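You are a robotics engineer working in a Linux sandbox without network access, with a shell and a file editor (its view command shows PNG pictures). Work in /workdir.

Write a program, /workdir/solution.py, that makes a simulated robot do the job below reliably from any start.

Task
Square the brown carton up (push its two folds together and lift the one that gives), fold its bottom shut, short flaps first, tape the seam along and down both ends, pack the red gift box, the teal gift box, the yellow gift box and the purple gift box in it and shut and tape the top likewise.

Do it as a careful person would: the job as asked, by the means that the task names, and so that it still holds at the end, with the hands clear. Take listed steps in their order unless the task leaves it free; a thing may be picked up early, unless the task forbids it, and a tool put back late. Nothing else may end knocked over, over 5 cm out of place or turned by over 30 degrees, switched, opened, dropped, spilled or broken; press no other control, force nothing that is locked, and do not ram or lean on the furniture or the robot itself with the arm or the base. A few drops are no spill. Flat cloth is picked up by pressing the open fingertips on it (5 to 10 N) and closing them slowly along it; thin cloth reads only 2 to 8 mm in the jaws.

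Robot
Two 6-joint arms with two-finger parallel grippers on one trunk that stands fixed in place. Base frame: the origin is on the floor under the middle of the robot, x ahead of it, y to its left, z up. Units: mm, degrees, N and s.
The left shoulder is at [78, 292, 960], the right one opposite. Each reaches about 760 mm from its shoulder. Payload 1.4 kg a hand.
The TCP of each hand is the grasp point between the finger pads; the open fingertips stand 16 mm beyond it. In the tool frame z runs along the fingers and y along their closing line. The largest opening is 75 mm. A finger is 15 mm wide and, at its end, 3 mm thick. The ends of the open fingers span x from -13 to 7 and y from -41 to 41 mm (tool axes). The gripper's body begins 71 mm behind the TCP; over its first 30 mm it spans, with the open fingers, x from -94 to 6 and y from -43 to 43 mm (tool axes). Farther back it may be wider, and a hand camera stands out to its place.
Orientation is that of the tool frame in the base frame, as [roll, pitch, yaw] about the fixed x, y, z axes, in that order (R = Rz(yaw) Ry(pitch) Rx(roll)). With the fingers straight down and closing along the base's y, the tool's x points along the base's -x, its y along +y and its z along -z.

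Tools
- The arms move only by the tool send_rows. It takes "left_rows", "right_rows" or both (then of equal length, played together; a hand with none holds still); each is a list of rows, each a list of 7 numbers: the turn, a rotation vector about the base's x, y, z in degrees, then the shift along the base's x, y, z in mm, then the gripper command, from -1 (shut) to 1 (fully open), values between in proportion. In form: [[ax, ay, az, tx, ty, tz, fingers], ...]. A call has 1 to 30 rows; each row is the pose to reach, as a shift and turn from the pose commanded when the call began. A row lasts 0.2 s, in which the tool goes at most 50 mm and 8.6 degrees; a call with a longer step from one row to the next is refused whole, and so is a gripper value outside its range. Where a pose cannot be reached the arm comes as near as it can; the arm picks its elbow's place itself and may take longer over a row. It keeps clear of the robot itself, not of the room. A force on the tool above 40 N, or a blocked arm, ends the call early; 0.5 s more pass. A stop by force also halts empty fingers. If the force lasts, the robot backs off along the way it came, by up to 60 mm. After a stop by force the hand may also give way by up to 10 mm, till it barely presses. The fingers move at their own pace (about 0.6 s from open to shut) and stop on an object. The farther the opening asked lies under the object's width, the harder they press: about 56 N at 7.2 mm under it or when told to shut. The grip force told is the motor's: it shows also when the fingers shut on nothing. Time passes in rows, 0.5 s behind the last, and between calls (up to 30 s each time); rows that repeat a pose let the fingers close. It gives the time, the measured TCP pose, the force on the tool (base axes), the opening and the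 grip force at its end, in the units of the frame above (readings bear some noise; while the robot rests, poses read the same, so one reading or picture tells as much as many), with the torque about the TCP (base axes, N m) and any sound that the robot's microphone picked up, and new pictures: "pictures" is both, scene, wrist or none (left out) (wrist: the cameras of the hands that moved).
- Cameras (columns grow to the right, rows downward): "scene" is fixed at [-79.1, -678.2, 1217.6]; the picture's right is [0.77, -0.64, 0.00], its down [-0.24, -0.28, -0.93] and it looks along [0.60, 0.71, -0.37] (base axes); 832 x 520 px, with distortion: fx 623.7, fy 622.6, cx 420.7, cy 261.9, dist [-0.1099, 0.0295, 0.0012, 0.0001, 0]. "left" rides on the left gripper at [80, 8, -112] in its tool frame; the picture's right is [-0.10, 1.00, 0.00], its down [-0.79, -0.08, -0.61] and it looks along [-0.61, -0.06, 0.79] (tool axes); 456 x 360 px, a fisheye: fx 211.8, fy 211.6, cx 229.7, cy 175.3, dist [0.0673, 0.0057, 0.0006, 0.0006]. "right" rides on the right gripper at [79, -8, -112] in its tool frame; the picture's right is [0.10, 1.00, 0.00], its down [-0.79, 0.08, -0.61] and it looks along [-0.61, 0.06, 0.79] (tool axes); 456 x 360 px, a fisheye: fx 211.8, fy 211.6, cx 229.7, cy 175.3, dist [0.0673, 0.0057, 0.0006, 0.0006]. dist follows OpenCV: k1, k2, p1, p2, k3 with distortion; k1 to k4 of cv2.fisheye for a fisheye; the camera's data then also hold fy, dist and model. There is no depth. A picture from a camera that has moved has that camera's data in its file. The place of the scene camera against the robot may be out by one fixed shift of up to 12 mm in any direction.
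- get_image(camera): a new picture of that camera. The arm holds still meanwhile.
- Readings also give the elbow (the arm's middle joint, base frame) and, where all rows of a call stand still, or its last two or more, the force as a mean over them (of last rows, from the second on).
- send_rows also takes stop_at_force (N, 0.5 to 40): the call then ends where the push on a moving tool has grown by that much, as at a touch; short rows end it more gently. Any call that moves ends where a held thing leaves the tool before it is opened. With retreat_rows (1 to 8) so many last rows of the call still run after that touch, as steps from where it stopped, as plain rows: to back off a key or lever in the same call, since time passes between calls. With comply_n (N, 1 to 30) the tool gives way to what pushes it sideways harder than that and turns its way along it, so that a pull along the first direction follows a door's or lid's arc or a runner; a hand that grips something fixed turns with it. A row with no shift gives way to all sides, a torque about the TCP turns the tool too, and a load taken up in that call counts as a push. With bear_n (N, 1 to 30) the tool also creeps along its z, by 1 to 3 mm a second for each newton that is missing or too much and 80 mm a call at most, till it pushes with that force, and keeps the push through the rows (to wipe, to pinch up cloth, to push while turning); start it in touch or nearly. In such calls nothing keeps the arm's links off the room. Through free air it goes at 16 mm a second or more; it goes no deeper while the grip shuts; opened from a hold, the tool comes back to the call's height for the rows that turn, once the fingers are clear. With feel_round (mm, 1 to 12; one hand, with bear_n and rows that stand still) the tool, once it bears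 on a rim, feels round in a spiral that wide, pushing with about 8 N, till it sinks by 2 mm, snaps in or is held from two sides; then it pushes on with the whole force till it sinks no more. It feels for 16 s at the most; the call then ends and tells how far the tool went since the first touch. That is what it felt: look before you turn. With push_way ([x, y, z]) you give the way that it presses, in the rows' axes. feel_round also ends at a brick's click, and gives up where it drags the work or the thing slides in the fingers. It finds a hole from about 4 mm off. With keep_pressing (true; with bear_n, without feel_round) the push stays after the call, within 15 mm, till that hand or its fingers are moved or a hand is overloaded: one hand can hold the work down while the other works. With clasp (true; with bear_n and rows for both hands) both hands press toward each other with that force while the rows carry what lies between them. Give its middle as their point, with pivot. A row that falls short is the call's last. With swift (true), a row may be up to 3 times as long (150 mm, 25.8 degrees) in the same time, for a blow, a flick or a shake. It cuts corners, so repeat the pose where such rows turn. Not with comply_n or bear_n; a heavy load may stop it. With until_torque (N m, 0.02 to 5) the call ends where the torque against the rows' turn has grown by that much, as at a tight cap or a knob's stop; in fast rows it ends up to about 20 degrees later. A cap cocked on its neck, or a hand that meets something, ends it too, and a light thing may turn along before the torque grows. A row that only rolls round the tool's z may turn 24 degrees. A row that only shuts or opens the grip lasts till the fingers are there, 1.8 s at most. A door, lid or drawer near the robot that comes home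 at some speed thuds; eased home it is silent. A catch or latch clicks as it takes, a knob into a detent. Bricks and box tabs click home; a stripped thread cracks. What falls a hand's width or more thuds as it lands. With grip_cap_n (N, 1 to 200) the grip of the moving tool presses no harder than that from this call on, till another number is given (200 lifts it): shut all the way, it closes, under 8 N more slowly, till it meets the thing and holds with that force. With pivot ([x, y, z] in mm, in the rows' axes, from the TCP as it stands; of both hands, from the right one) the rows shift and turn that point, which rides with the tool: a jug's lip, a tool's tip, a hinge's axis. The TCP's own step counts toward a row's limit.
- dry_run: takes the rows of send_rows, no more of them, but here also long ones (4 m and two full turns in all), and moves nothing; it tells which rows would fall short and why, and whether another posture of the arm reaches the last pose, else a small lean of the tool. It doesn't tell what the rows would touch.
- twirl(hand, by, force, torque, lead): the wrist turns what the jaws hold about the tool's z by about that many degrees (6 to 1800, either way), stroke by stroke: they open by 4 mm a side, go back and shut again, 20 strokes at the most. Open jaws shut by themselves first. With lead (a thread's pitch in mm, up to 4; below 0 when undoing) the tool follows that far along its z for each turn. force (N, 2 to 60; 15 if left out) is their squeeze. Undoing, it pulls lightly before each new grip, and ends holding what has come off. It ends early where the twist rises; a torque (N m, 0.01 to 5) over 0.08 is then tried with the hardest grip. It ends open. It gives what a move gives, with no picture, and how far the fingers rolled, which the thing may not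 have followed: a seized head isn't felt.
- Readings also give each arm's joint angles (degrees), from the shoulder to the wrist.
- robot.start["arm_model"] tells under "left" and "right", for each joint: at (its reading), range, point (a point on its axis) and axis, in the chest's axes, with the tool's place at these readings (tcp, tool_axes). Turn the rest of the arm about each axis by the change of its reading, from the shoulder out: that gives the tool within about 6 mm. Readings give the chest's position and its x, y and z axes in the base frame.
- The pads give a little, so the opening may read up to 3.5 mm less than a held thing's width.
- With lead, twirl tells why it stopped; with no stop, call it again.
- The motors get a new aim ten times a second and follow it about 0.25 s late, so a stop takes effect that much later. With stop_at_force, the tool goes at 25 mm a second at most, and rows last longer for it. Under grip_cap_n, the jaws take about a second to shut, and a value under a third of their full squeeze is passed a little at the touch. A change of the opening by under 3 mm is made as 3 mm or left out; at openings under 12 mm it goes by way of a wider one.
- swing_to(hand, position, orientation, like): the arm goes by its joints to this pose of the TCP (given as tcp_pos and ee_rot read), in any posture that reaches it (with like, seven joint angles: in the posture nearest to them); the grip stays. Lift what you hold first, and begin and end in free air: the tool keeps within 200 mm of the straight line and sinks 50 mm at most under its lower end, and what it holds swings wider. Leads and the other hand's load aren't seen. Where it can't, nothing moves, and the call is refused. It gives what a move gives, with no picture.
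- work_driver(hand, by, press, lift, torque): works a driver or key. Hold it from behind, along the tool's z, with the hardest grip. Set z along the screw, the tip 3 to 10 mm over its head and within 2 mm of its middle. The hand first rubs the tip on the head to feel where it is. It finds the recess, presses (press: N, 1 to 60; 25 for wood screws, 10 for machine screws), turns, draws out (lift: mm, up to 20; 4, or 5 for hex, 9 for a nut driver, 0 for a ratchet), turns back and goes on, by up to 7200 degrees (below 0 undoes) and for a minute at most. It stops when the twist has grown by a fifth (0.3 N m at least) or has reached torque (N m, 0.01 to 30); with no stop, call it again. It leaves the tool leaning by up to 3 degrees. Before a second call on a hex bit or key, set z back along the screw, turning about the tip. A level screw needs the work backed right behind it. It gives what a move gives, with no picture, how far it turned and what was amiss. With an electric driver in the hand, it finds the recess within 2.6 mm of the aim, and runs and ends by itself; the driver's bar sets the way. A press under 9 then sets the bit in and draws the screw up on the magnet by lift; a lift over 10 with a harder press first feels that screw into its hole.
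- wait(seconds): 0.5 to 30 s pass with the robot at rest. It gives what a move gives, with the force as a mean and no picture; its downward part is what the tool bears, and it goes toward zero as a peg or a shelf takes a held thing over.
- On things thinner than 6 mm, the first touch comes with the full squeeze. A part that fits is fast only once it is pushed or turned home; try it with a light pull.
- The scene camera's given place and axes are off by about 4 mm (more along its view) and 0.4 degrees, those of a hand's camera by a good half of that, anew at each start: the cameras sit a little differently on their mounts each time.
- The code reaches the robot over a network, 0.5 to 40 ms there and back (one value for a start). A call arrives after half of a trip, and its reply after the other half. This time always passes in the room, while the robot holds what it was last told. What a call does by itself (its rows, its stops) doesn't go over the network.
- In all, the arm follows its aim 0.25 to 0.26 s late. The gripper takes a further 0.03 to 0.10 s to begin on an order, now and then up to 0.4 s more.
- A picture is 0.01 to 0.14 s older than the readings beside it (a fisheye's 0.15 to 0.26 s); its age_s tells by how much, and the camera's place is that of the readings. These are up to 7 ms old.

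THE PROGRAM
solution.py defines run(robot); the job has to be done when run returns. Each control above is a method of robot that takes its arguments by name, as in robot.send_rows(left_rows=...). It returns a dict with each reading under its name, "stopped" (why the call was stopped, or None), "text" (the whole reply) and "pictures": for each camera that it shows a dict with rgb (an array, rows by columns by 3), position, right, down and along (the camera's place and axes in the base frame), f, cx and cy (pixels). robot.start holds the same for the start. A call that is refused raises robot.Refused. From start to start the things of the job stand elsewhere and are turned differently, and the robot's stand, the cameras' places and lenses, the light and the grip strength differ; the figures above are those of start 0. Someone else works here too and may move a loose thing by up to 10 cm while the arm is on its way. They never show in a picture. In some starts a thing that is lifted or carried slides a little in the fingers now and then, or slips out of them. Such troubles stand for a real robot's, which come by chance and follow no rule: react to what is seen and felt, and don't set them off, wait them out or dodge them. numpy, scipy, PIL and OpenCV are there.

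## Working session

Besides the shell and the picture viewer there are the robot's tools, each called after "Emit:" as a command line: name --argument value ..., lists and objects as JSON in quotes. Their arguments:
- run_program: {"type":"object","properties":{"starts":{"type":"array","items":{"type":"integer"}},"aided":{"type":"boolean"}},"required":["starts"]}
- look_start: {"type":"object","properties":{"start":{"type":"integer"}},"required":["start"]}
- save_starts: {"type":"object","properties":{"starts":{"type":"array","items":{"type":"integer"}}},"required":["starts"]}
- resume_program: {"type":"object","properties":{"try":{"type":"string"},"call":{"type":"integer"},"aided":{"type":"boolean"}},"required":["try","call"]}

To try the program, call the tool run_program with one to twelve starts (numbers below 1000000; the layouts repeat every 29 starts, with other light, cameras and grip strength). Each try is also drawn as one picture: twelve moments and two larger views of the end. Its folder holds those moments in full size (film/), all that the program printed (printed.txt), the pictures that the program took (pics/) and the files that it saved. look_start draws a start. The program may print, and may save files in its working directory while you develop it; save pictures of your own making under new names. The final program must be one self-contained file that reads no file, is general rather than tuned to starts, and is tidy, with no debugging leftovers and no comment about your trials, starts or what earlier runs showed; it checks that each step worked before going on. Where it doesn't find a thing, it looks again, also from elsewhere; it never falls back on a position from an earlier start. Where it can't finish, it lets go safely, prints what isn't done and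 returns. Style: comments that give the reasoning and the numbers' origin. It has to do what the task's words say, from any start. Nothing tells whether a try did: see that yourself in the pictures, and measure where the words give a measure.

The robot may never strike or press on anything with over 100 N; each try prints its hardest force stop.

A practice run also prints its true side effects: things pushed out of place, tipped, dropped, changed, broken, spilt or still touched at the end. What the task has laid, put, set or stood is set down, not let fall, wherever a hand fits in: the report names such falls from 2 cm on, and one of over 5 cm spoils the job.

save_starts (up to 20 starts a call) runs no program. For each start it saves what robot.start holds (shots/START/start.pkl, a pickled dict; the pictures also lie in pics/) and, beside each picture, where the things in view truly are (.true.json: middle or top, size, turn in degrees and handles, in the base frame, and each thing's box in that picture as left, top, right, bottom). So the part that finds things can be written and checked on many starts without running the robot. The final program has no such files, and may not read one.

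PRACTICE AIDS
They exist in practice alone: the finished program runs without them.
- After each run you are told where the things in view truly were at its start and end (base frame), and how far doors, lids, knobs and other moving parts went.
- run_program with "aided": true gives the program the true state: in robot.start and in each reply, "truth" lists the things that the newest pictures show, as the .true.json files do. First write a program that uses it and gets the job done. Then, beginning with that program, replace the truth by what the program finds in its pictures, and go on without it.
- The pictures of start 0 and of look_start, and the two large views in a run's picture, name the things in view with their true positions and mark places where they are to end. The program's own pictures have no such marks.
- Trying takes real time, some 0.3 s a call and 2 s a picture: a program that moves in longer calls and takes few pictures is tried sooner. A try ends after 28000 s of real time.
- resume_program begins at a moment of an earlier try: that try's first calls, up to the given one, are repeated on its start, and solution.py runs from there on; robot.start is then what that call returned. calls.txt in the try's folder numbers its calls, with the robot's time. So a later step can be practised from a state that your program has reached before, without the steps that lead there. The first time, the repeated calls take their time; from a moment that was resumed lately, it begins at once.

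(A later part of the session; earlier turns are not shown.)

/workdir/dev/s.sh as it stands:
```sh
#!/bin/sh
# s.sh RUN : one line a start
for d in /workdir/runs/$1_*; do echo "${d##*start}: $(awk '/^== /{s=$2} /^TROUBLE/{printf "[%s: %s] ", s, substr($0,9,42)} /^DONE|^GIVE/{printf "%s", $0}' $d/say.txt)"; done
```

Emit:
run_program --starts '[145,146,148,151,156,157,160,162,163,167,169,172]' --aided true

```text
start 145: the program ran to its end; ended at 1740 s after 940 calls; force stops 0; side effects: none; picture: runs/090_start145/film.png
truly, at the start (base frame, mm): brown carton middle [458.0, -33.0, 742.0], turned -75.0 degrees; red gift box middle [521.0, 204.0, 786.0], turned 104.0 degrees; brown carton inside top [415.0, -45.0, 818.0], turned -75.0 degrees; teal gift box middle [502.0, 303.0, 786.0], turned 97.0 degrees; yellow gift box middle [422.0, 186.0, 786.0], turned 99.0 degrees; purple gift box middle [404.0, 285.0, 786.0], turned 106.0 degrees; brown carton left bottom flap middle [366.0, -21.0, 748.0], turned to 0.0 degrees (shut 90.0, open 0.0); brown carton front bottom flap middle [372.0, -56.0, 742.0], turned to 0.0 degrees (shut 90.0, open 0.0); gift board middle [462.0, 244.0, 744.0], turned 101.0 degrees; brown carton left wall middle [448.0, 1.0, 748.0], turned to 2.0 degrees (shut 90.0, open 0.0); brown carton back bottom flap middle [411.0, -201.0, 751.0], turned to 0.0 degrees (shut 90.0, open 0.0); brown carton right bottom flap middle [424.0, -234.0, 744.0], turned to -0.0 degrees (shut 90.0, open 0.0); brown carton back wall middle [497.0, -177.0, 751.0], turned to 178.0 degrees (shut 90.0, open 0.0); brown carton left top flap middle [530.0, 23.0, 748.0], turned to 0.0 degrees (shut 90.0, open 0.0); brown carton front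 top flap middle [543.0, -10.0, 742.0], turned to 0.0 degrees (shut 90.0, open 0.0); brown carton right wall middle [506.0, -212.0, 744.0], turned to 2.0 degrees (shut 90.0, open 0.0)
truly, at the end (base frame, mm): brown carton left top flap middle [448.0, -102.0, 839.0], turned to 90.0 degrees (shut 90.0, open 0.0); brown carton back top flap middle [458.0, -186.0, 843.0], turned to 90.2 degrees (shut 90.0, open 0.0); brown carton left wall middle [425.0, -71.0, 792.0], turned to 89.0 degrees (shut 90.0, open 0.0); brown carton back wall middle [426.0, -208.0, 792.0], turned to 91.0 degrees (shut 90.0, open 0.0); brown carton front top flap middle [520.0, -140.0, 843.0], turned to 90.3 degrees (shut 90.0, open 0.0); gift board middle [462.0, 244.0, 744.0], turned 101.0 degrees; brown carton back bottom flap middle [458.0, -186.0, 742.0], turned to 90.0 degrees (shut 90.0, open 0.0); brown carton right top flap middle [530.0, -224.0, 839.0], turned to 90.0 degrees (shut 90.0, open 0.0); brown carton right wall middle [553.0, -255.0, 792.0], turned to 89.0 degrees (shut 90.0, open 0.0)
truly, parts that move: brown carton left bottom flap turns from 90 (shut) to 0 (open) degrees: 0 at the start, 0 to 158.4 on the way, 89.7 at the end; brown carton front bottom flap turns from 90 (shut) to 0 (open) degrees: 0 at the start, -1.4 to 90.4 on the way, 90.3 at the end; brown carton left wall turns from 90 (shut) to 0 (open) degrees: 2 at the start, 2 to 135 on the way, 89 at the end; brown carton back bottom flap turns from 90 (shut) to 0 (open) degrees: 0 at the start, -15.5 to 90.4 on the way, 90 at the end; brown carton right bottom flap turns from 90 (shut) to 0 (open) degrees: -0 at the start, -1.5 to 148 on the way, 89.7 at the end; brown carton back wall turns from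 90 (shut) to 0 (open) degrees: 178 at the start, 45 to 178 on the way, 91 at the end; brown carton left top flap turns from 90 (shut) to 0 (open) degrees: 0 at the start, 0 to 102.3 on the way, 90 at the end; brown carton front top flap turns from 90 (shut) to 0 (open) degrees: 0 at the start, -13.2 to 90.3 on the way, 90.3 at the end
Trouble: not where it was: teal

start 146: the program ran to its end; ended at 1187 s after 637 calls; force stops 0; side effects: none; picture: runs/090_start146/film.png
truly, at the start (base frame, mm): red gift box middle [492.0, 91.0, 786.0], turned 94.0 degrees; brown carton inside top [473.0, -152.0, 818.0], turned -78.0 degrees; teal gift box middle [490.0, 191.0, 786.0], turned 87.0 degrees; yellow gift box middle [392.0, 89.0, 786.0], turned 89.0 degrees; purple gift box middle [390.0, 189.0, 786.0], turned 96.0 degrees; brown carton left bottom flap middle [426.0, -126.0, 748.0], turned to 0.0 degrees (shut 90.0, open 0.0); brown carton front bottom flap middle [430.0, -161.0, 742.0], turned to 0.0 degrees (shut 90.0, open 0.0); gift board middle [441.0, 140.0, 744.0], turned 91.0 degrees; brown carton left wall middle [509.0, -108.0, 748.0], turned to 2.0 degrees (shut 90.0, open 0.0); brown carton back bottom flap middle [462.0, -308.0, 751.0], turned to 0.0 degrees (shut 90.0, open 0.0); brown carton right bottom flap middle [473.0, -341.0, 744.0], turned to -0.0 degrees (shut 90.0, open 0.0); brown carton back wall middle [548.0, -289.0, 751.0], turned to 178.0 degrees (shut 90.0, open 0.0); brown carton left top flap middle [592.0, -90.0, 748.0], turned to 0.0 degrees (shut 90.0, open 0.0); brown carton front top flap middle [603.0, -123.0, 742.0], turned to 0.0 degrees (shut 90.0, open 0.0); brown carton right wall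 middle [556.0, -323.0, 744.0], turned to 2.0 degrees (shut 90.0, open 0.0); brown carton back top flap middle [635.0, -270.0, 751.0], turned to 0.0 degrees (shut 90.0, open 0.0)
truly, at the end (base frame, mm): brown carton middle [547.0, -116.0, 792.0], turned -55.0 degrees; brown carton left top flap middle [442.0, -100.0, 839.0], turned to 90.0 degrees (shut 90.0, open 0.0); brown carton back top flap middle [453.0, -183.0, 843.0], turned to 90.2 degrees (shut 90.0, open 0.0); brown carton left wall middle [420.0, -69.0, 792.0], turned to 89.5 degrees (shut 90.0, open 0.0); brown carton back wall middle [421.0, -205.0, 792.0], turned to 90.5 degrees (shut 90.0, open 0.0); brown carton front top flap middle [515.0, -138.0, 843.0], turned to 90.3 degrees (shut 90.0, open 0.0); gift board middle [441.0, 140.0, 744.0], turned 91.0 degrees; brown carton back bottom flap middle [453.0, -183.0, 742.0], turned to 90.0 degrees (shut 90.0, open 0.0); brown carton right top flap middle [526.0, -221.0, 839.0], turned to 90.5 degrees (shut 90.0, open 0.0); brown carton right wall middle [548.0, -252.0, 792.0], turned to 89.5 degrees (shut 90.0, open 0.0)
truly, parts that move: brown carton left bottom flap turns from 90 (shut) to 0 (open) degrees: 0 at the start, 0 to 157.4 on the way, 89.7 at the end; brown carton front bottom flap turns from 90 (shut) to 0 (open) degrees: 0 at the start, -1.2 to 90.4 on the way, 90.2 at the end; brown carton left wall turns from 90 (shut) to 0 (open) degrees: 2 at the start, 2 to 135 on the way, 89.5 at the end; brown carton back bottom flap turns from 90 (shut) to 0 (open) degrees: 0 at the start, -12 to 90.4 on the way, 90 at the end; brown carton right bottom flap turns from 90 (shut) to 0 (open) degrees: -0 at the start, -1.4 to 144.2 on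 the way, 89.7 at the end; brown carton back wall turns from 90 (shut) to 0 (open) degrees: 178 at the start, 45 to 178 on the way, 90.5 at the end; brown carton left top flap turns from 90 (shut) to 0 (open) degrees: 0 at the start, 0 to 101.9 on the way, 90 at the end; brown carton front top flap turns from 90 (shut) to 0 (open) degrees: 0 at the start, -14 to 90.3 on the way, 90.3 at the end

start 148: the program ran to its end; ended at 355 s after 203 calls; force stops 0; side effects: none; picture: runs/090_start148/film.png
truly, at the start (base frame, mm): red gift box middle [584.0, 84.0, 786.0], turned 92.0 degrees; brown carton inside top [432.0, -123.0, 818.0], turned -106.0 degrees; teal gift box middle [586.0, 184.0, 786.0], turned 85.0 degrees; yellow gift box middle [484.0, 87.0, 786.0], turned 87.0 degrees; purple gift box middle [486.0, 186.0, 786.0], turned 94.0 degrees; brown carton front bottom flap middle [389.0, -111.0, 742.0], turned to 0.0 degrees (shut 90.0, open 0.0); brown carton left bottom flap middle [403.0, -78.0, 748.0], turned to 0.0 degrees (shut 90.0, open 0.0); brown carton back bottom flap middle [347.0, -255.0, 751.0], turned to 0.0 degrees (shut 90.0, open 0.0); brown carton right bottom flap middle [341.0, -289.0, 744.0], turned to -0.0 degrees (shut 90.0, open 0.0); brown carton left wall middle [484.0, -102.0, 748.0], turned to 2.0 degrees (shut 90.0, open 0.0); brown carton back wall middle [432.0, -280.0, 751.0], turned to 178.0 degrees (shut 90.0, open 0.0); brown carton right wall middle [422.0, -314.0, 744.0], turned to 2.0 degrees (shut 90.0, open 0.0); brown carton left top flap middle [566.0, -126.0, 748.0], turned to 0.0 degrees (shut 90.0, open 0.0); brown carton front top flap middle [560.0, -161.0, 742.0], turned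 to 0.0 degrees (shut 90.0, open 0.0); gift board middle [535.0, 135.0, 744.0], turned 89.0 degrees; brown carton back top flap middle [517.0, -305.0, 751.0], turned to 0.0 degrees (shut 90.0, open 0.0)
truly, at the end (base frame, mm): brown carton middle [321.0, -118.0, 742.0], turned -95.0 degrees; red gift box middle [584.0, 84.0, 786.0], turned 92.0 degrees; brown carton inside top [276.0, -114.0, 818.0], turned -95.0 degrees; teal gift box middle [586.0, 184.0, 786.0], turned 85.0 degrees; yellow gift box middle [484.0, 87.0, 786.0], turned 87.0 degrees; purple gift box middle [486.0, 186.0, 786.0], turned 94.0 degrees; brown carton back bottom flap middle [226.0, -178.0, 879.0], turned to -0.9 degrees (shut 90.0, open 0.0); brown carton back wall middle [315.0, -186.0, 879.0], turned to 117.4 degrees (shut 90.0, open 0.0); brown carton left bottom flap middle [243.0, -34.0, 811.0], turned to 0.9 degrees (shut 90.0, open 0.0); brown carton back top flap middle [403.0, -194.0, 879.0], turned to 0.1 degrees (shut 90.0, open 0.0); brown carton left wall middle [328.0, -41.0, 811.0], turned to 62.6 degrees (shut 90.0, open 0.0); brown carton right bottom flap middle [223.0, -256.0, 809.0], turned to -1.3 degrees (shut 90.0, open 0.0); brown carton right wall middle [308.0, -263.0, 809.0], turned to 62.6 degrees (shut 90.0, open 0.0); brown carton left top flap middle [412.0, -48.0, 811.0], turned to 0.0 degrees (shut 90.0, open 0.0); brown carton front bottom flap middle [232.0, -110.0, 741.0], turned to -0.9 degrees (shut 90.0, open 0.0); brown carton right top flap middle [392.0, -271.0, 809.0], turned to -0.0 degrees (shut 90.0, open 0.0)
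truly, parts that move: brown carton front bottom flap turns from 90 (shut) to 0 (open) degrees: 0 at the start, -1.5 to 0.1 on the way, -0.9 at the end; brown carton left bottom flap turns from 90 (shut) to 0 (open) degrees: 0 at the start, 0 to 0.9 on the way, 0.9 at the end; brown carton back bottom flap turns from 90 (shut) to 0 (open) degrees: 0 at the start, -1.5 to 0.5 on the way, -0.9 at the end; brown carton right bottom flap turns from 90 (shut) to 0 (open) degrees: -0 at the start, -5.8 to 1.4 on the way, -1.3 at the end; brown carton left wall turns from 90 (shut) to 0 (open) degrees: 2 at the start, 2 to 120.2 on the way, 62.6 at the end; brown carton back wall turns from 90 (shut) to 0 (open) degrees: 178 at the start, 59.8 to 178 on the way, 117.4 at the end; brown carton right wall turns from 90 (shut) to 0 (open) degrees: 2 at the start, 2 to 120.2 on the way, 62.6 at the end; brown carton left top flap turns from 90 (shut) to 0 (open) degrees: 0 at the start, 0 to 0 on the way, 0 at the end
Trouble: no way to turn the carton up
Trouble: no way to turn the carton up
Trouble: no way to turn the carton up
Trouble: no way to turn the carton up
Trouble: no way to turn the carton up

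start 151: the program ran to its end; ended at 1184 s after 645 calls; force stops 0; side effects: none; picture: runs/090_start151/film.png
truly, at the start (base frame, mm): red gift box middle [530.0, 226.0, 786.0], turned 163.0 degrees; brown carton inside top [446.0, -85.0, 818.0], turned -101.0 degrees; teal gift box middle [436.0, 260.0, 786.0], turned 156.0 degrees; yellow gift box middle [496.0, 132.0, 786.0], turned 158.0 degrees; purple gift box middle [402.0, 166.0, 786.0], turned 165.0 degrees; brown carton left bottom flap middle [413.0, -43.0, 748.0], turned to 0.0 degrees (shut 90.0, open 0.0); brown carton front bottom flap middle [403.0, -77.0, 742.0], turned to 0.0 degrees (shut 90.0, open 0.0); gift board middle [466.0, 196.0, 744.0], turned 160.0 degrees; brown carton back bottom flap middle [375.0, -224.0, 751.0], turned to 0.0 degrees (shut 90.0, open 0.0); brown carton left wall middle [496.0, -59.0, 748.0], turned to 2.0 degrees (shut 90.0, open 0.0); brown carton back wall middle [462.0, -240.0, 751.0], turned to 178.0 degrees (shut 90.0, open 0.0); brown carton left top flap middle [580.0, -74.0, 748.0], turned to 0.0 degrees (shut 90.0, open 0.0); brown carton front top flap middle [577.0, -110.0, 742.0], turned to 0.0 degrees (shut 90.0, open 0.0); brown carton back top flap middle [549.0, -257.0, 751.0], turned to 0.0 degrees (shut 90.0, open 0.0)
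truly, at the end (base frame, mm): brown carton middle [546.0, -113.0, 792.0], turned -56.0 degrees; brown carton left top flap middle [442.0, -95.0, 839.0], turned to 90.0 degrees (shut 90.0, open 0.0); brown carton back top flap middle [451.0, -178.0, 843.0], turned to 90.2 degrees (shut 90.0, open 0.0); brown carton left wall middle [420.0, -64.0, 792.0], turned to 89.6 degrees (shut 90.0, open 0.0); brown carton back wall middle [419.0, -200.0, 792.0], turned to 90.4 degrees (shut 90.0, open 0.0); brown carton front top flap middle [514.0, -134.0, 843.0], turned to 90.3 degrees (shut 90.0, open 0.0); brown carton right top flap middle [524.0, -218.0, 838.0], turned to 91.9 degrees (shut 90.0, open 0.0); gift board middle [466.0, 196.0, 744.0], turned 160.0 degrees; brown carton right wall middle [545.0, -249.0, 792.0], turned to 89.6 degrees (shut 90.0, open 0.0)
truly, parts that move: brown carton left bottom flap turns from 90 (shut) to 0 (open) degrees: 0 at the start, -1.8 to 152.9 on the way, 89.7 at the end; brown carton front bottom flap turns from 90 (shut) to 0 (open) degrees: 0 at the start, -0.9 to 90.4 on the way, 90 at the end; brown carton back bottom flap turns from 90 (shut) to 0 (open) degrees: 0 at the start, -11 to 90.4 on the way, 90 at the end; brown carton left wall turns from 90 (shut) to 0 (open) degrees: 2 at the start, 2 to 135 on the way, 89.6 at the end; brown carton back wall turns from 90 (shut) to 0 (open) degrees: 178 at the start, 45 to 178 on the way, 90.4 at the end; brown carton left top flap turns from 90 (shut) to 0 (open) degrees: 0 at the start, 0 to 102.7 on the way, 90 at the end; brown carton front top flap turns from 90 (shut) to 0 (open) degrees: 0 at the start, -11.6 to 90.3 on the way, 90.3 at the end; brown carton back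 top flap turns from 90 (shut) to 0 (open) degrees: 0 at the start, 0 to 90.3 on the way, 90.2 at the end

start 156: the program ran to its end; ended at 565 s after 284 calls; force stops 0; side effects: none; picture: runs/090_start156/film.png
truly, at the start (base frame, mm): red gift box middle [494.0, 54.0, 786.0], turned 10.0 degrees; brown carton inside top [486.0, -131.0, 818.0], turned -100.0 degrees; teal gift box middle [593.0, 66.0, 786.0], turned 3.0 degrees; yellow gift box middle [482.0, 153.0, 786.0], turned 5.0 degrees; purple gift box middle [581.0, 165.0, 786.0], turned 12.0 degrees; brown carton front bottom flap middle [442.0, -123.0, 742.0], turned to 0.0 degrees (shut 90.0, open 0.0); brown carton left bottom flap middle [452.0, -89.0, 748.0], turned to 0.0 degrees (shut 90.0, open 0.0); brown carton back bottom flap middle [417.0, -271.0, 751.0], turned to 0.0 degrees (shut 90.0, open 0.0); brown carton right bottom flap middle [415.0, -306.0, 744.0], turned to -0.0 degrees (shut 90.0, open 0.0); brown carton left wall middle [535.0, -103.0, 748.0], turned to 2.0 degrees (shut 90.0, open 0.0); gift board middle [537.0, 110.0, 744.0], turned 7.0 degrees; brown carton back wall middle [504.0, -286.0, 751.0], turned to 178.0 degrees (shut 90.0, open 0.0); brown carton right wall middle [499.0, -321.0, 744.0], turned to 2.0 degrees (shut 90.0, open 0.0); brown carton left top flap middle [619.0, -118.0, 748.0], turned to 0.0 degrees (shut 90.0, open 0.0); brown carton front top flap middle [617.0, -153.0, 742.0], turned to 0.0 degrees (shut 90.0, open 0.0); brown carton back top flap middle [592.0, -301.0, 751.0], turned to 0.0 degrees (shut 90.0, open 0.0)
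truly, at the end (base frame, mm): brown carton middle [386.0, -197.0, 866.0], turned -52.0 degrees; red gift box middle [494.0, 54.0, 786.0], turned 10.0 degrees; brown carton inside top [446.0, -150.0, 911.0], turned -52.0 degrees; teal gift box middle [593.0, 66.0, 786.0], turned 3.0 degrees; yellow gift box middle [482.0, 153.0, 786.0], turned 5.0 degrees; purple gift box middle [581.0, 165.0, 786.0], turned 12.0 degrees; brown carton left bottom flap middle [401.0, -94.0, 911.0], turned to 92.7 degrees (shut 90.0, open 0.0); brown carton front bottom flap middle [407.0, -181.0, 944.0], turned to 44.6 degrees (shut 90.0, open 0.0); brown carton left wall middle [378.0, -63.0, 866.0], turned to 88.6 degrees (shut 90.0, open 0.0); brown carton back bottom flap middle [488.0, -122.0, 944.0], turned to 45.2 degrees (shut 90.0, open 0.0); brown carton left top flap middle [378.0, -63.0, 782.0], turned to 0.0 degrees (shut 90.0, open 0.0); brown carton right bottom flap middle [494.0, -208.0, 913.0], turned to 89.8 degrees (shut 90.0, open 0.0); brown carton front top flap middle [386.0, -197.0, 778.0], turned to 0.6 degrees (shut 90.0, open 0.0); brown carton back wall middle [509.0, -105.0, 866.0], turned to 91.4 degrees (shut 90.0, open 0.0); brown carton right wall middle [517.0, -239.0, 866.0], turned to 88.6 degrees (shut 90.0, open 0.0); brown carton back top flap middle [509.0, -105.0, 778.0], turned to 0.6 degrees (shut 90.0, open 0.0)
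truly, parts that move: brown carton front bottom flap turns from 90 (shut) to 0 (open) degrees: 0 at the start, -1.4 to 77.1 on the way, 44.6 at the end; brown carton left bottom flap turns from 90 (shut) to 0 (open) degrees: 0 at the start, 0 to 153.3 on the way, 92.7 at the end; brown carton back bottom flap turns from 90 (shut) to 0 (open) degrees: 0 at the start, -10.5 to 77.9 on the way, 45.2 at the end; brown carton right bottom flap turns from 90 (shut) to 0 (open) degrees: -0 at the start, -3.2 to 148.8 on the way, 89.8 at the end; brown carton left wall turns from 90 (shut) to 0 (open) degrees: 2 at the start, 2 to 135 on the way, 88.6 at the end; brown carton back wall turns from 90 (shut) to 0 (open) degrees: 178 at the start, 45 to 178 on the way, 91.4 at the end; brown carton right wall turns from 90 (shut) to 0 (open) degrees: 2 at the start, 2 to 135 on the way, 88.6 at the end; brown carton left top flap turns from 90 (shut) to 0 (open) degrees: 0 at the start, 0 to 0 on the way, 0 at the end
Trouble: not where it was: gun
Trouble: not where it was: gun
Trouble: not where it was: gun
Trouble: not where it was: gun

start 157: the program ran to its end; ended at 935 s after 510 calls; force stops 0; side effects: none; picture: runs/090_start157/film.png
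truly, at the start (base frame, mm): brown carton middle [403.0, -191.0, 742.0], turned -79.0 degrees; red gift box middle [380.0, 2.0, 786.0], turned 3.0 degrees; brown carton inside top [359.0, -200.0, 818.0], turned -79.0 degrees; teal gift box middle [480.0, 2.0, 786.0], turned -4.0 degrees; yellow gift box middle [380.0, 102.0, 786.0], turned -2.0 degrees; purple gift box middle [480.0, 102.0, 786.0], turned 5.0 degrees; brown carton left bottom flap middle [313.0, -173.0, 748.0], turned to 0.0 degrees (shut 90.0, open 0.0); brown carton front bottom flap middle [316.0, -208.0, 742.0], turned to 0.0 degrees (shut 90.0, open 0.0); brown carton left wall middle [396.0, -157.0, 748.0], turned to 2.0 degrees (shut 90.0, open 0.0); gift board middle [430.0, 52.0, 744.0], turned 0.0 degrees; brown carton left top flap middle [480.0, -140.0, 748.0], turned to 0.0 degrees (shut 90.0, open 0.0); brown carton back bottom flap middle [345.0, -355.0, 751.0], turned to 0.0 degrees (shut 90.0, open 0.0); brown carton front top flap middle [490.0, -174.0, 742.0], turned to 0.0 degrees (shut 90.0, open 0.0); brown carton back wall middle [432.0, -338.0, 751.0], turned to 178.0 degrees (shut 90.0, open 0.0); brown carton right bottom flap middle [356.0, -389.0, 744.0], turned to -0.0 degrees (shut 90.0, open 0.0); brown carton right wall middle [439.0, -373.0, 744.0], turned to 2.0 degrees (shut 90.0, open 0.0)
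truly, at the end (base frame, mm): brown carton middle [542.0, -181.0, 792.0], turned -54.0 degrees; teal gift box middle [430.0, 14.0, 786.0], turned -2.0 degrees; yellow gift box middle [380.0, 102.0, 786.0], turned -2.0 degrees; purple gift box middle [480.0, 102.0, 786.0], turned 5.0 degrees; brown carton left top flap middle [415.0, -138.0, 877.0], turned to -0.4 degrees (shut 90.0, open 0.0); brown carton back top flap middle [422.0, -276.0, 881.0], turned to 0.9 degrees (shut 90.0, open 0.0); brown carton left wall middle [415.0, -138.0, 792.0], turned to 87.9 degrees (shut 90.0, open 0.0); brown carton back wall middle [421.0, -276.0, 792.0], turned to 92.1 degrees (shut 90.0, open 0.0); brown carton front top flap middle [542.0, -181.0, 881.0], turned to 0.3 degrees (shut 90.0, open 0.0); gift board middle [430.0, 52.0, 744.0], turned 0.0 degrees; brown carton back bottom flap middle [452.0, -253.0, 742.0], turned to 90.1 degrees (shut 90.0, open 0.0); brown carton right top flap middle [548.0, -318.0, 877.0], turned to 0.7 degrees (shut 90.0, open 0.0); brown carton right wall middle [548.0, -319.0, 792.0], turned to 87.9 degrees (shut 90.0, open 0.0)
truly, parts that move: brown carton left bottom flap turns from 90 (shut) to 0 (open) degrees: 0 at the start, -0.7 to 156.5 on the way, 89.8 at the end; brown carton front bottom flap turns from 90 (shut) to 0 (open) degrees: 0 at the start, -1.1 to 90.4 on the way, 90.2 at the end; brown carton left wall turns from 90 (shut) to 0 (open) degrees: 2 at the start, 2 to 135 on the way, 87.9 at the end; brown carton left top flap turns from 90 (shut) to 0 (open) degrees: 0 at the start, -0.5 to 0 on the way, -0.4 at the end; brown carton back bottom flap turns from 90 (shut) to 0 (open) degrees: 0 at the start, -14.1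 to 90.4 on the way, 90.1 at the end; brown carton front top flap turns from 90 (shut) to 0 (open) degrees: 0 at the start, -13 to 11.1 on the way, 0.3 at the end; brown carton back wall turns from 90 (shut) to 0 (open) degrees: 178 at the start, 45 to 178 on the way, 92.1 at the end; brown carton right bottom flap turns from 90 (shut) to 0 (open) degrees: -0 at the start, -5.3 to 150.2 on the way, 89.9 at the end
Trouble: not where it was: gun
Trouble: not where it was: teal
Trouble: something is in the right hand's way
Trouble: something is in the right hand's way
Trouble: a grip has missed
Trouble: not where it was: teal

start 160: the program ran to its end; ended at 240 s after 121 calls; force stops 0; side effects: none; picture: runs/090_start160/film.png
truly, at the start (base frame, mm): brown carton middle [494.0, -191.0, 742.0], turned -90.0 degrees; red gift box middle [477.0, 124.0, 786.0], turned -87.0 degrees; brown carton inside top [449.0, -191.0, 818.0], turned -90.0 degrees; teal gift box middle [478.0, 24.0, 786.0], turned -94.0 degrees; yellow gift box middle [577.0, 125.0, 786.0], turned -92.0 degrees; purple gift box middle [578.0, 25.0, 786.0], turned -85.0 degrees; brown carton left bottom flap middle [409.0, -156.0, 748.0], turned to 0.0 degrees (shut 90.0, open 0.0); brown carton front bottom flap middle [405.0, -191.0, 742.0], turned to 0.0 degrees (shut 90.0, open 0.0); brown carton back bottom flap middle [406.0, -341.0, 751.0], turned to 0.0 degrees (shut 90.0, open 0.0); brown carton left wall middle [494.0, -156.0, 748.0], turned to 2.0 degrees (shut 90.0, open 0.0); brown carton back wall middle [494.0, -341.0, 751.0], turned to 178.0 degrees (shut 90.0, open 0.0); gift board middle [527.0, 75.0, 744.0], turned -90.0 degrees; brown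 carton left top flap middle [579.0, -155.0, 748.0], turned to 0.0 degrees (shut 90.0, open 0.0); brown carton front top flap middle [583.0, -191.0, 742.0], turned to 0.0 degrees (shut 90.0, open 0.0); brown carton back top flap middle [583.0, -340.0, 751.0], turned to 0.0 degrees (shut 90.0, open 0.0)
truly, at the end (base frame, mm): brown carton middle [494.0, -191.0, 742.0], turned -90.0 degrees; red gift box middle [477.0, 124.0, 786.0], turned -87.0 degrees; brown carton inside top [449.0, -191.0, 818.0], turned -90.0 degrees; teal gift box middle [478.0, 24.0, 786.0], turned -94.0 degrees; yellow gift box middle [577.0, 125.0, 786.0], turned -92.0 degrees; purple gift box middle [578.0, 25.0, 786.0], turned -85.0 degrees; brown carton left bottom flap middle [409.0, -156.0, 748.0], turned to 0.0 degrees (shut 90.0, open 0.0); brown carton front bottom flap middle [405.0, -191.0, 742.0], turned to 0.0 degrees (shut 90.0, open 0.0); brown carton left wall middle [494.0, -156.0, 748.0], turned to 2.0 degrees (shut 90.0, open 0.0); brown carton back bottom flap middle [406.0, -341.0, 751.0], turned to 0.0 degrees (shut 90.0, open 0.0); brown carton left top flap middle [579.0, -155.0, 748.0], turned to 0.0 degrees (shut 90.0, open 0.0); brown carton back wall middle [494.0, -341.0, 751.0], turned to 178.0 degrees (shut 90.0, open 0.0); gift board middle [527.0, 75.0, 744.0], turned -90.0 degrees; brown carton front top flap middle [583.0, -191.0, 742.0], turned to 0.0 degrees (shut 90.0, open 0.0)
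truly, parts that move: brown carton left bottom flap turns from 90 (shut) to 0 (open) degrees: 0 at the start, 0 to 0 on the way, 0 at the end; brown carton front bottom flap turns from 90 (shut) to 0 (open) degrees: 0 at the start, 0 to 0 on the way, 0 at the end; brown carton back bottom flap turns from 90 (shut) to 0 (open) degrees: 0 at the start, 0 to 0 on the way, 0 at the end; brown carton left wall turns from 90 (shut) to 0 (open) degrees: 2 at the start, 2 to 2 on the way, 2 at the end; brown carton back wall turns from 90 (shut) to 0 (open) degrees: 178 at the start, 178 to 178 on the way, 178 at the end; brown carton left top flap turns from 90 (shut) to 0 (open) degrees: 0 at the start, 0 to 0 on the way, 0 at the end; brown carton front top flap turns from 90 (shut) to 0 (open) degrees: 0 at the start, 0 to 0 on the way, 0 at the end; brown carton back top flap turns from 90 (shut) to 0 (open) degrees: 0 at the start, 0 to 0 on the way, 0 at the end

start 162: the program ran to its end; ended at 1474 s after 807 calls; force stops 0; side effects: none; picture: runs/090_start162/film.png
truly, at the start (base frame, mm): red gift box middle [464.0, 45.0, 786.0], turned -1.0 degrees; brown carton inside top [452.0, -141.0, 818.0], turned -91.0 degrees; teal gift box middle [564.0, 38.0, 786.0], turned -8.0 degrees; yellow gift box middle [472.0, 145.0, 786.0], turned -6.0 degrees; purple gift box middle [571.0, 137.0, 786.0], turned 1.0 degrees; brown carton left bottom flap middle [412.0, -105.0, 748.0], turned to 0.0 degrees (shut 90.0, open 0.0); brown carton front bottom flap middle [408.0, -140.0, 742.0], turned to 0.0 degrees (shut 90.0, open 0.0); brown carton left wall middle [497.0, -106.0, 748.0], turned to 2.0 degrees (shut 90.0, open 0.0);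 brown carton back bottom flap middle [406.0, -290.0, 751.0], turned to 0.0 degrees (shut 90.0, open 0.0); gift board middle [518.0, 91.0, 744.0], turned -4.0 degrees; brown carton back wall middle [494.0, -291.0, 751.0], turned to 178.0 degrees (shut 90.0, open 0.0); brown carton left top flap middle [582.0, -107.0, 748.0], turned to 0.0 degrees (shut 90.0, open 0.0); brown carton front top flap middle [585.0, -143.0, 742.0], turned to 0.0 degrees (shut 90.0, open 0.0); brown carton back top flap middle [583.0, -293.0, 751.0], turned to 0.0 degrees (shut 90.0, open 0.0)
truly, at the end (base frame, mm): brown carton middle [541.0, -137.0, 792.0], turned -55.0 degrees; brown carton left top flap middle [439.0, -122.0, 839.0], turned to 90.0 degrees (shut 90.0, open 0.0); brown carton left wall middle [416.0, -92.0, 792.0], turned to 87.4 degrees (shut 90.0, open 0.0); brown carton back top flap middle [451.0, -208.0, 843.0], turned to 90.2 degrees (shut 90.0, open 0.0); brown carton back wall middle [419.0, -230.0, 792.0], turned to 92.6 degrees (shut 90.0, open 0.0); brown carton front top flap middle [510.0, -159.0, 843.0], turned to 90.3 degrees (shut 90.0, open 0.0); brown carton right top flap middle [521.0, -245.0, 839.0], turned to 90.8 degrees (shut 90.0, open 0.0); brown carton right wall middle [544.0, -275.0, 792.0], turned to 87.4 degrees (shut 90.0, open 0.0); gift board middle [518.0, 91.0, 744.0], turned -4.0 degrees
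truly, parts that move: brown carton left bottom flap turns from 90 (shut) to 0 (open) degrees: 0 at the start, 0 to 153 on the way, 89.7 at the end; brown carton front bottom flap turns from 90 (shut) to 0 (open) degrees: 0 at the start, -1.4 to 90.4 on the way, 90 at the end; brown carton left wall turns from 90 (shut) to 0 (open) degrees: 2 at the start, 2 to 135 on the way, 87.4 at the end; brown carton back bottom flap turns from 90 (shut) to 0 (open) degrees: 0 at the start, -10.8 to 90.5 on the way, 90 at the end; brown carton back wall turns from 90 (shut) to 0 (open) degrees: 178 at the start, 45 to 178 on the way, 92.6 at the end; brown carton left top flap turns from 90 (shut) to 0 (open) degrees: 0 at the start, 0 to 102.5 on the way, 90 at the end; brown carton front top flap turns from 90 (shut) to 0 (open) degrees: 0 at the start, -14.7 to 90.3 on the way, 90.3 at the end; brown carton back top flap turns from 90 (shut) to 0 (open) degrees: 0 at the start, -1.4 to 90.3 on the way, 90.2 at the end
Trouble: a move was cut short: stopped in row 13 (right hand): the held thing left the tool; the commanded pose is now the measured one
Trouble: the tape isn't cut
Trouble: the tape isn't cut

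start 163: the program ran to its end; ended at 1908 s after 1002 calls; force stops 0; side effects: none; picture: runs/090_start163/film.png
truly, at the start (base frame, mm): red gift box middle [557.0, 249.0, 786.0], turned -100.0 degrees; brown carton inside top [468.0, -95.0, 818.0], turned -83.0 degrees; teal gift box middle [534.0, 152.0, 786.0], turned -107.0 degrees; yellow gift box middle [654.0, 226.0, 786.0], turned -105.0 degrees; purple gift box middle [631.0, 128.0, 786.0], turned -98.0 degrees; brown carton left bottom flap middle [424.0, -65.0, 748.0], turned to 0.0 degrees (shut 90.0, open 0.0); brown carton front bottom flap middle [424.0, -100.0, 742.0], turned to 0.0 degrees (shut 90.0, open 0.0); brown carton left wall middle [508.0, -55.0, 748.0], turned to 2.0 degrees (shut 90.0, open 0.0); brown carton back bottom flap middle [441.0, -249.0, 751.0], turned to 0.0 degrees (shut 90.0, open 0.0); brown carton right bottom flap middle [449.0, -283.0, 744.0], turned to -0.0 degrees (shut 90.0, open 0.0); brown carton back wall middle [529.0, -239.0, 751.0], turned to 178.0 degrees (shut 90.0, open 0.0); gift board middle [594.0, 189.0, 744.0], turned -103.0 degrees; brown carton left top flap middle [593.0, -45.0, 748.0], turned to 0.0 degrees (shut 90.0, open 0.0); brown carton front top flap middle [600.0, -80.0, 742.0], turned to 0.0 degrees (shut 90.0, open 0.0); brown carton right wall middle [533.0, -274.0, 744.0], turned to 2.0 degrees (shut 90.0, open 0.0); brown carton back top flap middle [617.0, -229.0, 751.0], turned to 0.0 degrees (shut 90.0, open 0.0)
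truly, at the end (base frame, mm): brown carton middle [549.0, -118.0, 792.0], turned -54.0 degrees; brown carton left top flap middle [443.0, -102.0, 839.0], turned to 90.0 degrees (shut 90.0, open 0.0); brown carton back top flap middle [455.0, -184.0, 843.0], turned to 90.2 degrees (shut 90.0, open 0.0); brown carton left wall middle [421.0, -71.0, 792.0], turned to 90.3 degrees (shut 90.0, open 0.0); brown carton back wall middle [424.0, -207.0, 792.0], turned to 89.7 degrees (shut 90.0, open 0.0); brown carton front top flap middle [518.0, -140.0, 843.0], turned to 90.3 degrees (shut 90.0, open 0.0); brown carton back bottom flap middle [455.0, -184.0, 742.0], turned to 90.0 degrees (shut 90.0, open 0.0); brown carton right top flap middle [529.0, -222.0, 839.0], turned to 90.3 degrees (shut 90.0, open 0.0); brown carton right wall middle [551.0, -253.0, 792.0], turned to 90.3 degrees (shut 90.0, open 0.0); gift board middle [594.0, 189.0, 744.0], turned -103.0 degrees
truly, parts that move: brown carton left bottom flap turns from 90 (shut) to 0 (open) degrees: 0 at the start, 0 to 148.5 on the way, 89.7 at the end; brown carton front bottom flap turns from 90 (shut) to 0 (open) degrees: 0 at the start, -0.5 to 90.3 on the way, 90.1 at the end; brown carton left wall turns from 90 (shut) to 0 (open) degrees: 2 at the start, 2 to 135 on the way, 90.3 at the end; brown carton back bottom flap turns from 90 (shut) to 0 (open) degrees: 0 at the start, -11.9 to 90.3 on the way, 90 at the end; brown carton right bottom flap turns from 90 (shut) to 0 (open) degrees: -0 at the start, -1 to 145.1 on the way, 89.7 at the end; brown carton back wall turns from 90 (shut) to 0 (open) degrees: 178 at the start, 45 to 178 on the way, 89.7 at the end; brown carton left top flap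 turns from 90 (shut) to 0 (open) degrees: 0 at the start, 0 to 102.6 on the way, 90 at the end; brown carton front top flap turns from 90 (shut) to 0 (open) degrees: 0 at the start, -8.5 to 90.3 on the way, 90.3 at the end
Trouble: not where it was: yellow

start 167: the program ran to its end; ended at 316 s after 142 calls; force stops 0; side effects: none; picture: runs/090_start167/film.png
truly, at the start (base frame, mm): red gift box middle [545.0, 194.0, 786.0], turned 165.0 degrees; brown carton inside top [466.0, -113.0, 818.0], turned -106.0 degrees; teal gift box middle [449.0, 224.0, 786.0], turned 158.0 degrees; yellow gift box middle [515.0, 99.0, 786.0], turned 160.0 degrees; purple gift box middle [419.0, 129.0, 786.0], turned 167.0 degrees; brown carton front bottom flap middle [423.0, -101.0, 742.0], turned to 0.0 degrees (shut 90.0, open 0.0); brown carton left bottom flap middle [437.0, -68.0, 748.0], turned to 0.0 degrees (shut 90.0, open 0.0); gift board middle [482.0, 161.0, 744.0], turned 162.0 degrees; brown carton back bottom flap middle [383.0, -245.0, 751.0], turned to 0.0 degrees (shut 90.0, open 0.0); brown carton left wall middle [518.0, -91.0, 748.0], turned to 2.0 degrees (shut 90.0, open 0.0); brown carton back wall middle [468.0, -269.0, 751.0], turned to 178.0 degrees (shut 90.0, open 0.0); brown carton left top flap middle [600.0, -114.0, 748.0], turned to 0.0 degrees (shut 90.0, open 0.0); brown carton front top flap middle [594.0, -149.0, 742.0], turned to 0.0 degrees (shut 90.0, open 0.0); brown carton back top flap middle [554.0, -293.0, 751.0], turned to 0.0 degrees (shut 90.0, open 0.0)
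truly, at the end (base frame, mm): brown carton middle [310.0, -90.0, 742.0], turned -100.0 degrees; red gift box middle [545.0, 194.0, 786.0], turned 165.0 degrees; teal gift box middle [449.0, 224.0, 786.0], turned 158.0 degrees; yellow gift box middle [515.0, 99.0, 786.0], turned 160.0 degrees; purple gift box middle [419.0, 129.0, 786.0], turned 167.0 degrees; brown carton back bottom flap middle [212.0, -139.0, 881.0], turned to -0.8 degrees (shut 90.0, open 0.0); brown carton back wall middle [299.0, -154.0, 880.0], turned to 116.0 degrees (shut 90.0, open 0.0); brown carton back top flap middle [387.0, -169.0, 880.0], turned to 0.1 degrees (shut 90.0, open 0.0); brown carton left bottom flap middle [240.0, 2.0, 812.0], turned to 0.4 degrees (shut 90.0, open 0.0); brown carton left wall middle [324.0, -12.0, 812.0], turned to 64.0 degrees (shut 90.0, open 0.0); brown carton right bottom flap middle [202.0, -218.0, 810.0], turned to -0.6 degrees (shut 90.0, open 0.0); brown carton right wall middle [286.0, -232.0, 810.0], turned to 64.0 degrees (shut 90.0, open 0.0); brown carton left top flap middle [407.0, -26.0, 812.0], turned to 0.0 degrees (shut 90.0, open 0.0); brown carton right top flap middle [370.0, -246.0, 810.0], turned to -0.0 degrees (shut 90.0, open 0.0); brown carton front bottom flap middle [223.0, -75.0, 741.0], turned to -1.1 degrees (shut 90.0, open 0.0); brown carton front top flap middle [398.0, -105.0, 742.0], turned to 0.7 degrees (shut 90.0, open 0.0)
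truly, parts that move: brown carton front bottom flap turns from 90 (shut) to 0 (open) degrees: 0 at the start, -1.8 to 0 on the way, -1.1 at the end; brown carton left bottom flap turns from 90 (shut) to 0 (open) degrees: 0 at the start, 0 to 0.4 on the way, 0.4 at the end; brown carton back bottom flap turns from 90 (shut) to 0 (open) degrees: 0 at the start, -0.8 to 0.5 on the way, -0.8 at the end; brown carton left wall turns from 90 (shut) to 0 (open) degrees: 2 at the start, 2 to 119.5 on the way, 64 at the end; brown carton back wall turns from 90 (shut) to 0 (open) degrees: 178 at the start, 60.5 to 178 on the way, 116 at the end; brown carton left top flap turns from 90 (shut) to 0 (open) degrees: 0 at the start, 0 to 0 on the way, 0 at the end; brown carton front top flap turns from 90 (shut) to 0 (open) degrees: 0 at the start, 0 to 0.7 on the way, 0.7 at the end; brown carton back top flap turns from 90 (shut) to 0 (open) degrees: 0 at the start, 0 to 0.1 on the way, 0.1 at the end

start 169: the program ran to its end; ended at 351 s after 201 calls; force stops 0; side effects: none; picture: runs/090_start169/film.png
truly, at the start (base frame, mm): red gift box middle [455.0, 30.0, 786.0], turned 19.0 degrees; brown carton inside top [419.0, -168.0, 818.0], turned -86.0 degrees; teal gift box middle [551.0, 57.0, 786.0], turned 12.0 degrees; yellow gift box middle [427.0, 126.0, 786.0], turned 14.0 degrees; purple gift box middle [523.0, 153.0, 786.0], turned 21.0 degrees; gift board middle [489.0, 92.0, 744.0], turned 16.0 degrees; brown carton left bottom flap middle [377.0, -135.0, 748.0], turned to 0.0 degrees (shut 90.0, open 0.0); brown carton front bottom flap middle [375.0, -171.0, 742.0], turned to 0.0 degrees (shut 90.0, open 0.0); brown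 carton left wall middle [461.0, -130.0, 748.0], turned to 2.0 degrees (shut 90.0, open 0.0); brown carton back bottom flap middle [384.0, -320.0, 751.0], turned to 0.0 degrees (shut 90.0, open 0.0); brown carton right bottom flap middle [390.0, -355.0, 744.0], turned to -0.0 degrees (shut 90.0, open 0.0); brown carton left top flap middle [546.0, -125.0, 748.0], turned to 0.0 degrees (shut 90.0, open 0.0); brown carton back wall middle [473.0, -315.0, 751.0], turned to 178.0 degrees (shut 90.0, open 0.0); brown carton front top flap middle [552.0, -159.0, 742.0], turned to 0.0 degrees (shut 90.0, open 0.0); brown carton right wall middle [475.0, -350.0, 744.0], turned to 2.0 degrees (shut 90.0, open 0.0)
truly, at the end (base frame, mm): brown carton middle [337.0, -148.0, 742.0], turned -98.0 degrees; red gift box middle [454.0, 33.0, 786.0], turned 16.0 degrees; brown carton inside top [293.0, -141.0, 818.0], turned -98.0 degrees; teal gift box middle [551.0, 57.0, 786.0], turned 12.0 degrees; yellow gift box middle [427.0, 126.0, 786.0], turned 14.0 degrees; purple gift box middle [523.0, 153.0, 786.0], turned 21.0 degrees; brown carton back bottom flap middle [237.0, -220.0, 869.0], turned to -1.0 degrees (shut 90.0, open 0.0); brown carton back wall middle [325.0, -232.0, 869.0], turned to 124.9 degrees (shut 90.0, open 0.0); brown carton left bottom flap middle [263.0, -68.0, 806.0], turned to 0.4 degrees (shut 90.0, open 0.0); brown carton left wall middle [347.0, -80.0, 806.0], turned to 55.1 degrees (shut 90.0, open 0.0); brown carton back top flap middle [413.0, -245.0, 868.0], turned to 0.1 degrees (shut 90.0, open 0.0); brown carton front bottom flap middle [249.0, -135.0, 742.0], turned to 0.1 degrees (shut 90.0, open 0.0); brown carton right bottom flap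 middle [232.0, -289.0, 803.0], turned to -1.3 degrees (shut 90.0, open 0.0); brown carton left top flap middle [431.0, -92.0, 806.0], turned to 0.3 degrees (shut 90.0, open 0.0); brown carton right wall middle [316.0, -300.0, 804.0], turned to 55.1 degrees (shut 90.0, open 0.0); brown carton front top flap middle [425.0, -160.0, 742.0], turned to 0.6 degrees (shut 90.0, open 0.0)
truly, parts that move: brown carton left bottom flap turns from 90 (shut) to 0 (open) degrees: 0 at the start, 0 to 0.4 on the way, 0.4 at the end; brown carton front bottom flap turns from 90 (shut) to 0 (open) degrees: 0 at the start, -1.3 to 0.2 on the way, 0.1 at the end; brown carton left wall turns from 90 (shut) to 0 (open) degrees: 2 at the start, 2 to 111.8 on the way, 55.1 at the end; brown carton back bottom flap turns from 90 (shut) to 0 (open) degrees: 0 at the start, -1.3 to 0.5 on the way, -1 at the end; brown carton right bottom flap turns from 90 (shut) to 0 (open) degrees: -0 at the start, -5.5 to 1.4 on the way, -1.3 at the end; brown carton left top flap turns from 90 (shut) to 0 (open) degrees: 0 at the start, 0 to 0.3 on the way, 0.3 at the end; brown carton back wall turns from 90 (shut) to 0 (open) degrees: 178 at the start, 68.2 to 178 on the way, 124.9 at the end; brown carton front top flap turns from 90 (shut) to 0 (open) degrees: 0 at the start, 0 to 0.8 on the way, 0.6 at the end
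Trouble: no way to turn the carton up
Trouble: no way to turn the carton up
Trouble: no way to turn the carton up
Trouble: no way to turn the carton up
Trouble: no way to turn the carton up

start 172: the program ran to its end; ended at 1474 s after 790 calls; force stops 0; side effects: none; picture: runs/090_start172/film.png
truly, at the start (base frame, mm): red gift box middle [568.0, 168.0, 786.0], turned 172.0 degrees; brown carton inside top [418.0, -185.0, 818.0], turned -61.0 degrees; teal gift box middle [470.0, 188.0, 786.0], turned 165.0 degrees; yellow gift box middle [548.0, 70.0, 786.0], turned 167.0 degrees; purple gift box middle [450.0, 90.0, 786.0], turned 174.0 degrees; brown carton left bottom flap middle [365.0, -174.0, 748.0], turned to 0.0 degrees (shut 90.0, open 0.0); brown carton front bottom flap middle [379.0, -207.0, 742.0], turned to 0.0 degrees (shut 90.0, open 0.0); brown carton left wall middle [439.0, -133.0, 748.0], turned to 2.0 degrees (shut 90.0, open 0.0); brown carton left top flap middle [513.0, -91.0, 748.0], turned to 0.0 degrees (shut 90.0, open 0.0); brown carton front top flap middle [534.0, -120.0, 742.0], turned to 0.0 degrees (shut 90.0, open 0.0); brown carton back bottom flap middle [453.0, -337.0, 751.0], turned to 0.0 degrees (shut 90.0, open 0.0); brown carton back wall middle [530.0, -294.0, 751.0], turned to 178.0 degrees (shut 90.0, open 0.0); brown carton right bottom flap middle [473.0, -366.0, 744.0], turned to -0.0 degrees (shut 90.0, open 0.0); gift board middle [509.0, 129.0, 744.0], turned 169.0 degrees; brown carton back top flap middle [608.0, -250.0, 751.0], turned to 0.0 degrees (shut 90.0, open 0.0)
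truly, at the end (base frame, mm): brown carton left top flap middle [451.0, -99.0, 839.0], turned to 90.0 degrees (shut 90.0, open 0.0); brown carton back top flap middle [462.0, -183.0, 843.0], turned to 90.2 degrees (shut 90.0, open 0.0); brown carton left wall middle [429.0, -68.0, 792.0], turned to 88.6 degrees (shut 90.0, open 0.0); brown carton back wall middle [431.0, -205.0, 792.0], turned to 91.4 degrees (shut 90.0, open 0.0); brown carton front top flap middle [524.0, -136.0, 843.0], turned to 90.3 degrees (shut 90.0, open 0.0); brown carton back bottom flap middle [462.0, -183.0, 742.0], turned to 90.0 degrees (shut 90.0, open 0.0); brown carton right top flap middle [535.0, -220.0, 838.0], turned to 91.2 degrees (shut 90.0, open 0.0); gift board middle [509.0, 129.0, 744.0], turned 169.0 degrees; brown carton right wall middle [557.0, -251.0, 792.0], turned to 88.6 degrees (shut 90.0, open 0.0)
truly, parts that move: brown carton left bottom flap turns from 90 (shut) to 0 (open) degrees: 0 at the start, 0 to 155.3 on the way, 89.7 at the end; brown carton front bottom flap turns from 90 (shut) to 0 (open) degrees: 0 at the start, -0.9 to 90.4 on the way, 90.2 at the end; brown carton left wall turns from 90 (shut) to 0 (open) degrees: 2 at the start, 2 to 135 on the way, 88.6 at the end; brown carton left top flap turns from 90 (shut) to 0 (open) degrees: 0 at the start, 0 to 101.8 on the way, 90 at the end; brown carton front top flap turns from 90 (shut) to 0 (open) degrees: 0 at the start, -10.7 to 90.3 on the way, 90.3 at the end; brown carton back bottom flap turns from 90 (shut) to 0 (open) degrees: 0 at the start, -11.9 to 90.4 on the way, 90 at the end; brown carton back wall turns from 90 (shut) to 0 (open) degrees: 178 at the start, 45 to 178 on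 the way, 91.4 at the end; brown carton right bottom flap turns from 90 (shut) to 0 (open) degrees: -0 at the start, -1.3 to 147.2 on the way, 89.7 at the end
```

```bash
cd /workdir; dev/s.sh 090 | cut -c1-500; for s in 145 146 151 162 163 172; do echo $s $(grep "^== " runs/090_start$s/say.txt | cut -c4- | tr '\n' ' '); done
```

```text
145: [pack1: not where it was: teal] GIVE UP too many tries
146: DONE
148: [stand: no way to turn the carton up] [stand: no way to turn the carton up] [stand: no way to turn the carton up] [stand: no way to turn the carton up] [stand: no way to turn the carton up] GIVE UP too many tries
151: DONE
156: [tape: not where it was: gun] [tape: not where it was: gun] [tape: not where it was: gun] [tape: not where it was: gun] GIVE UP not to be seen: gun
157: [tape: not where it was: gun] [pack1: not where it was: teal] [pack1: something is in the right hand's way] [pack1: something is in the right hand's way] [pack1: a grip has missed] [pack1: not where it was: teal] GIVE UP too many tries
160: GIVE UP not to be seen: red, teal, yellow
162: [tape: a move was cut short: stopped in row 13 (r] [tape: the tape isn't cut] [tape: the tape isn't cut] DONE
163: [pack2: not where it was: yellow] DONE
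167: GIVE UP the carton is not to be seen
169: [stand: no way to turn the carton up] [stand: no way to turn the carton up] [stand: no way to turn the carton up] [stand: no way to turn the carton up] [stand: no way to turn the carton up] GIVE UP too many tries
172: DONE
145 survey open open2 stand square short long long2 tape tip up pack0 pack0 pack1 pack1 pack1 pack2 pack2 pack3 pack3 top toplong tape2 tape2 tape2 tape2 tape2 tape2
146 survey open open2 stand square short long long2 tape tip up pack0 pack0 pack1 pack1 pack2 pack3 pack3 top toplong tape2 home
151 survey open open2 stand square short long long2 tape tip up pack0 pack0 pack1 pack1 pack2 pack2 pack3 pack3 top toplong tape2 home
162 survey open open2 stand square short long long2 tape tape back tape tip up pack0 pack0 pack1 pack1 pack2 pack2 pack3 pack3 top toplong tape2 home
163 survey open open2 stand square short long long2 tape tip up pack0 pack0 pack1 pack1 pack2 pack2 pack2 pack2 pack3 pack3 top toplong tape2 tape2 tape2 tape2 tape2 home
172 survey open open open2 stand square short long long2 tape tip up pack0 pack0 pack1 pack1 pack2 pack2 pack3 pack3 top toplong tape2 tape2 home
```

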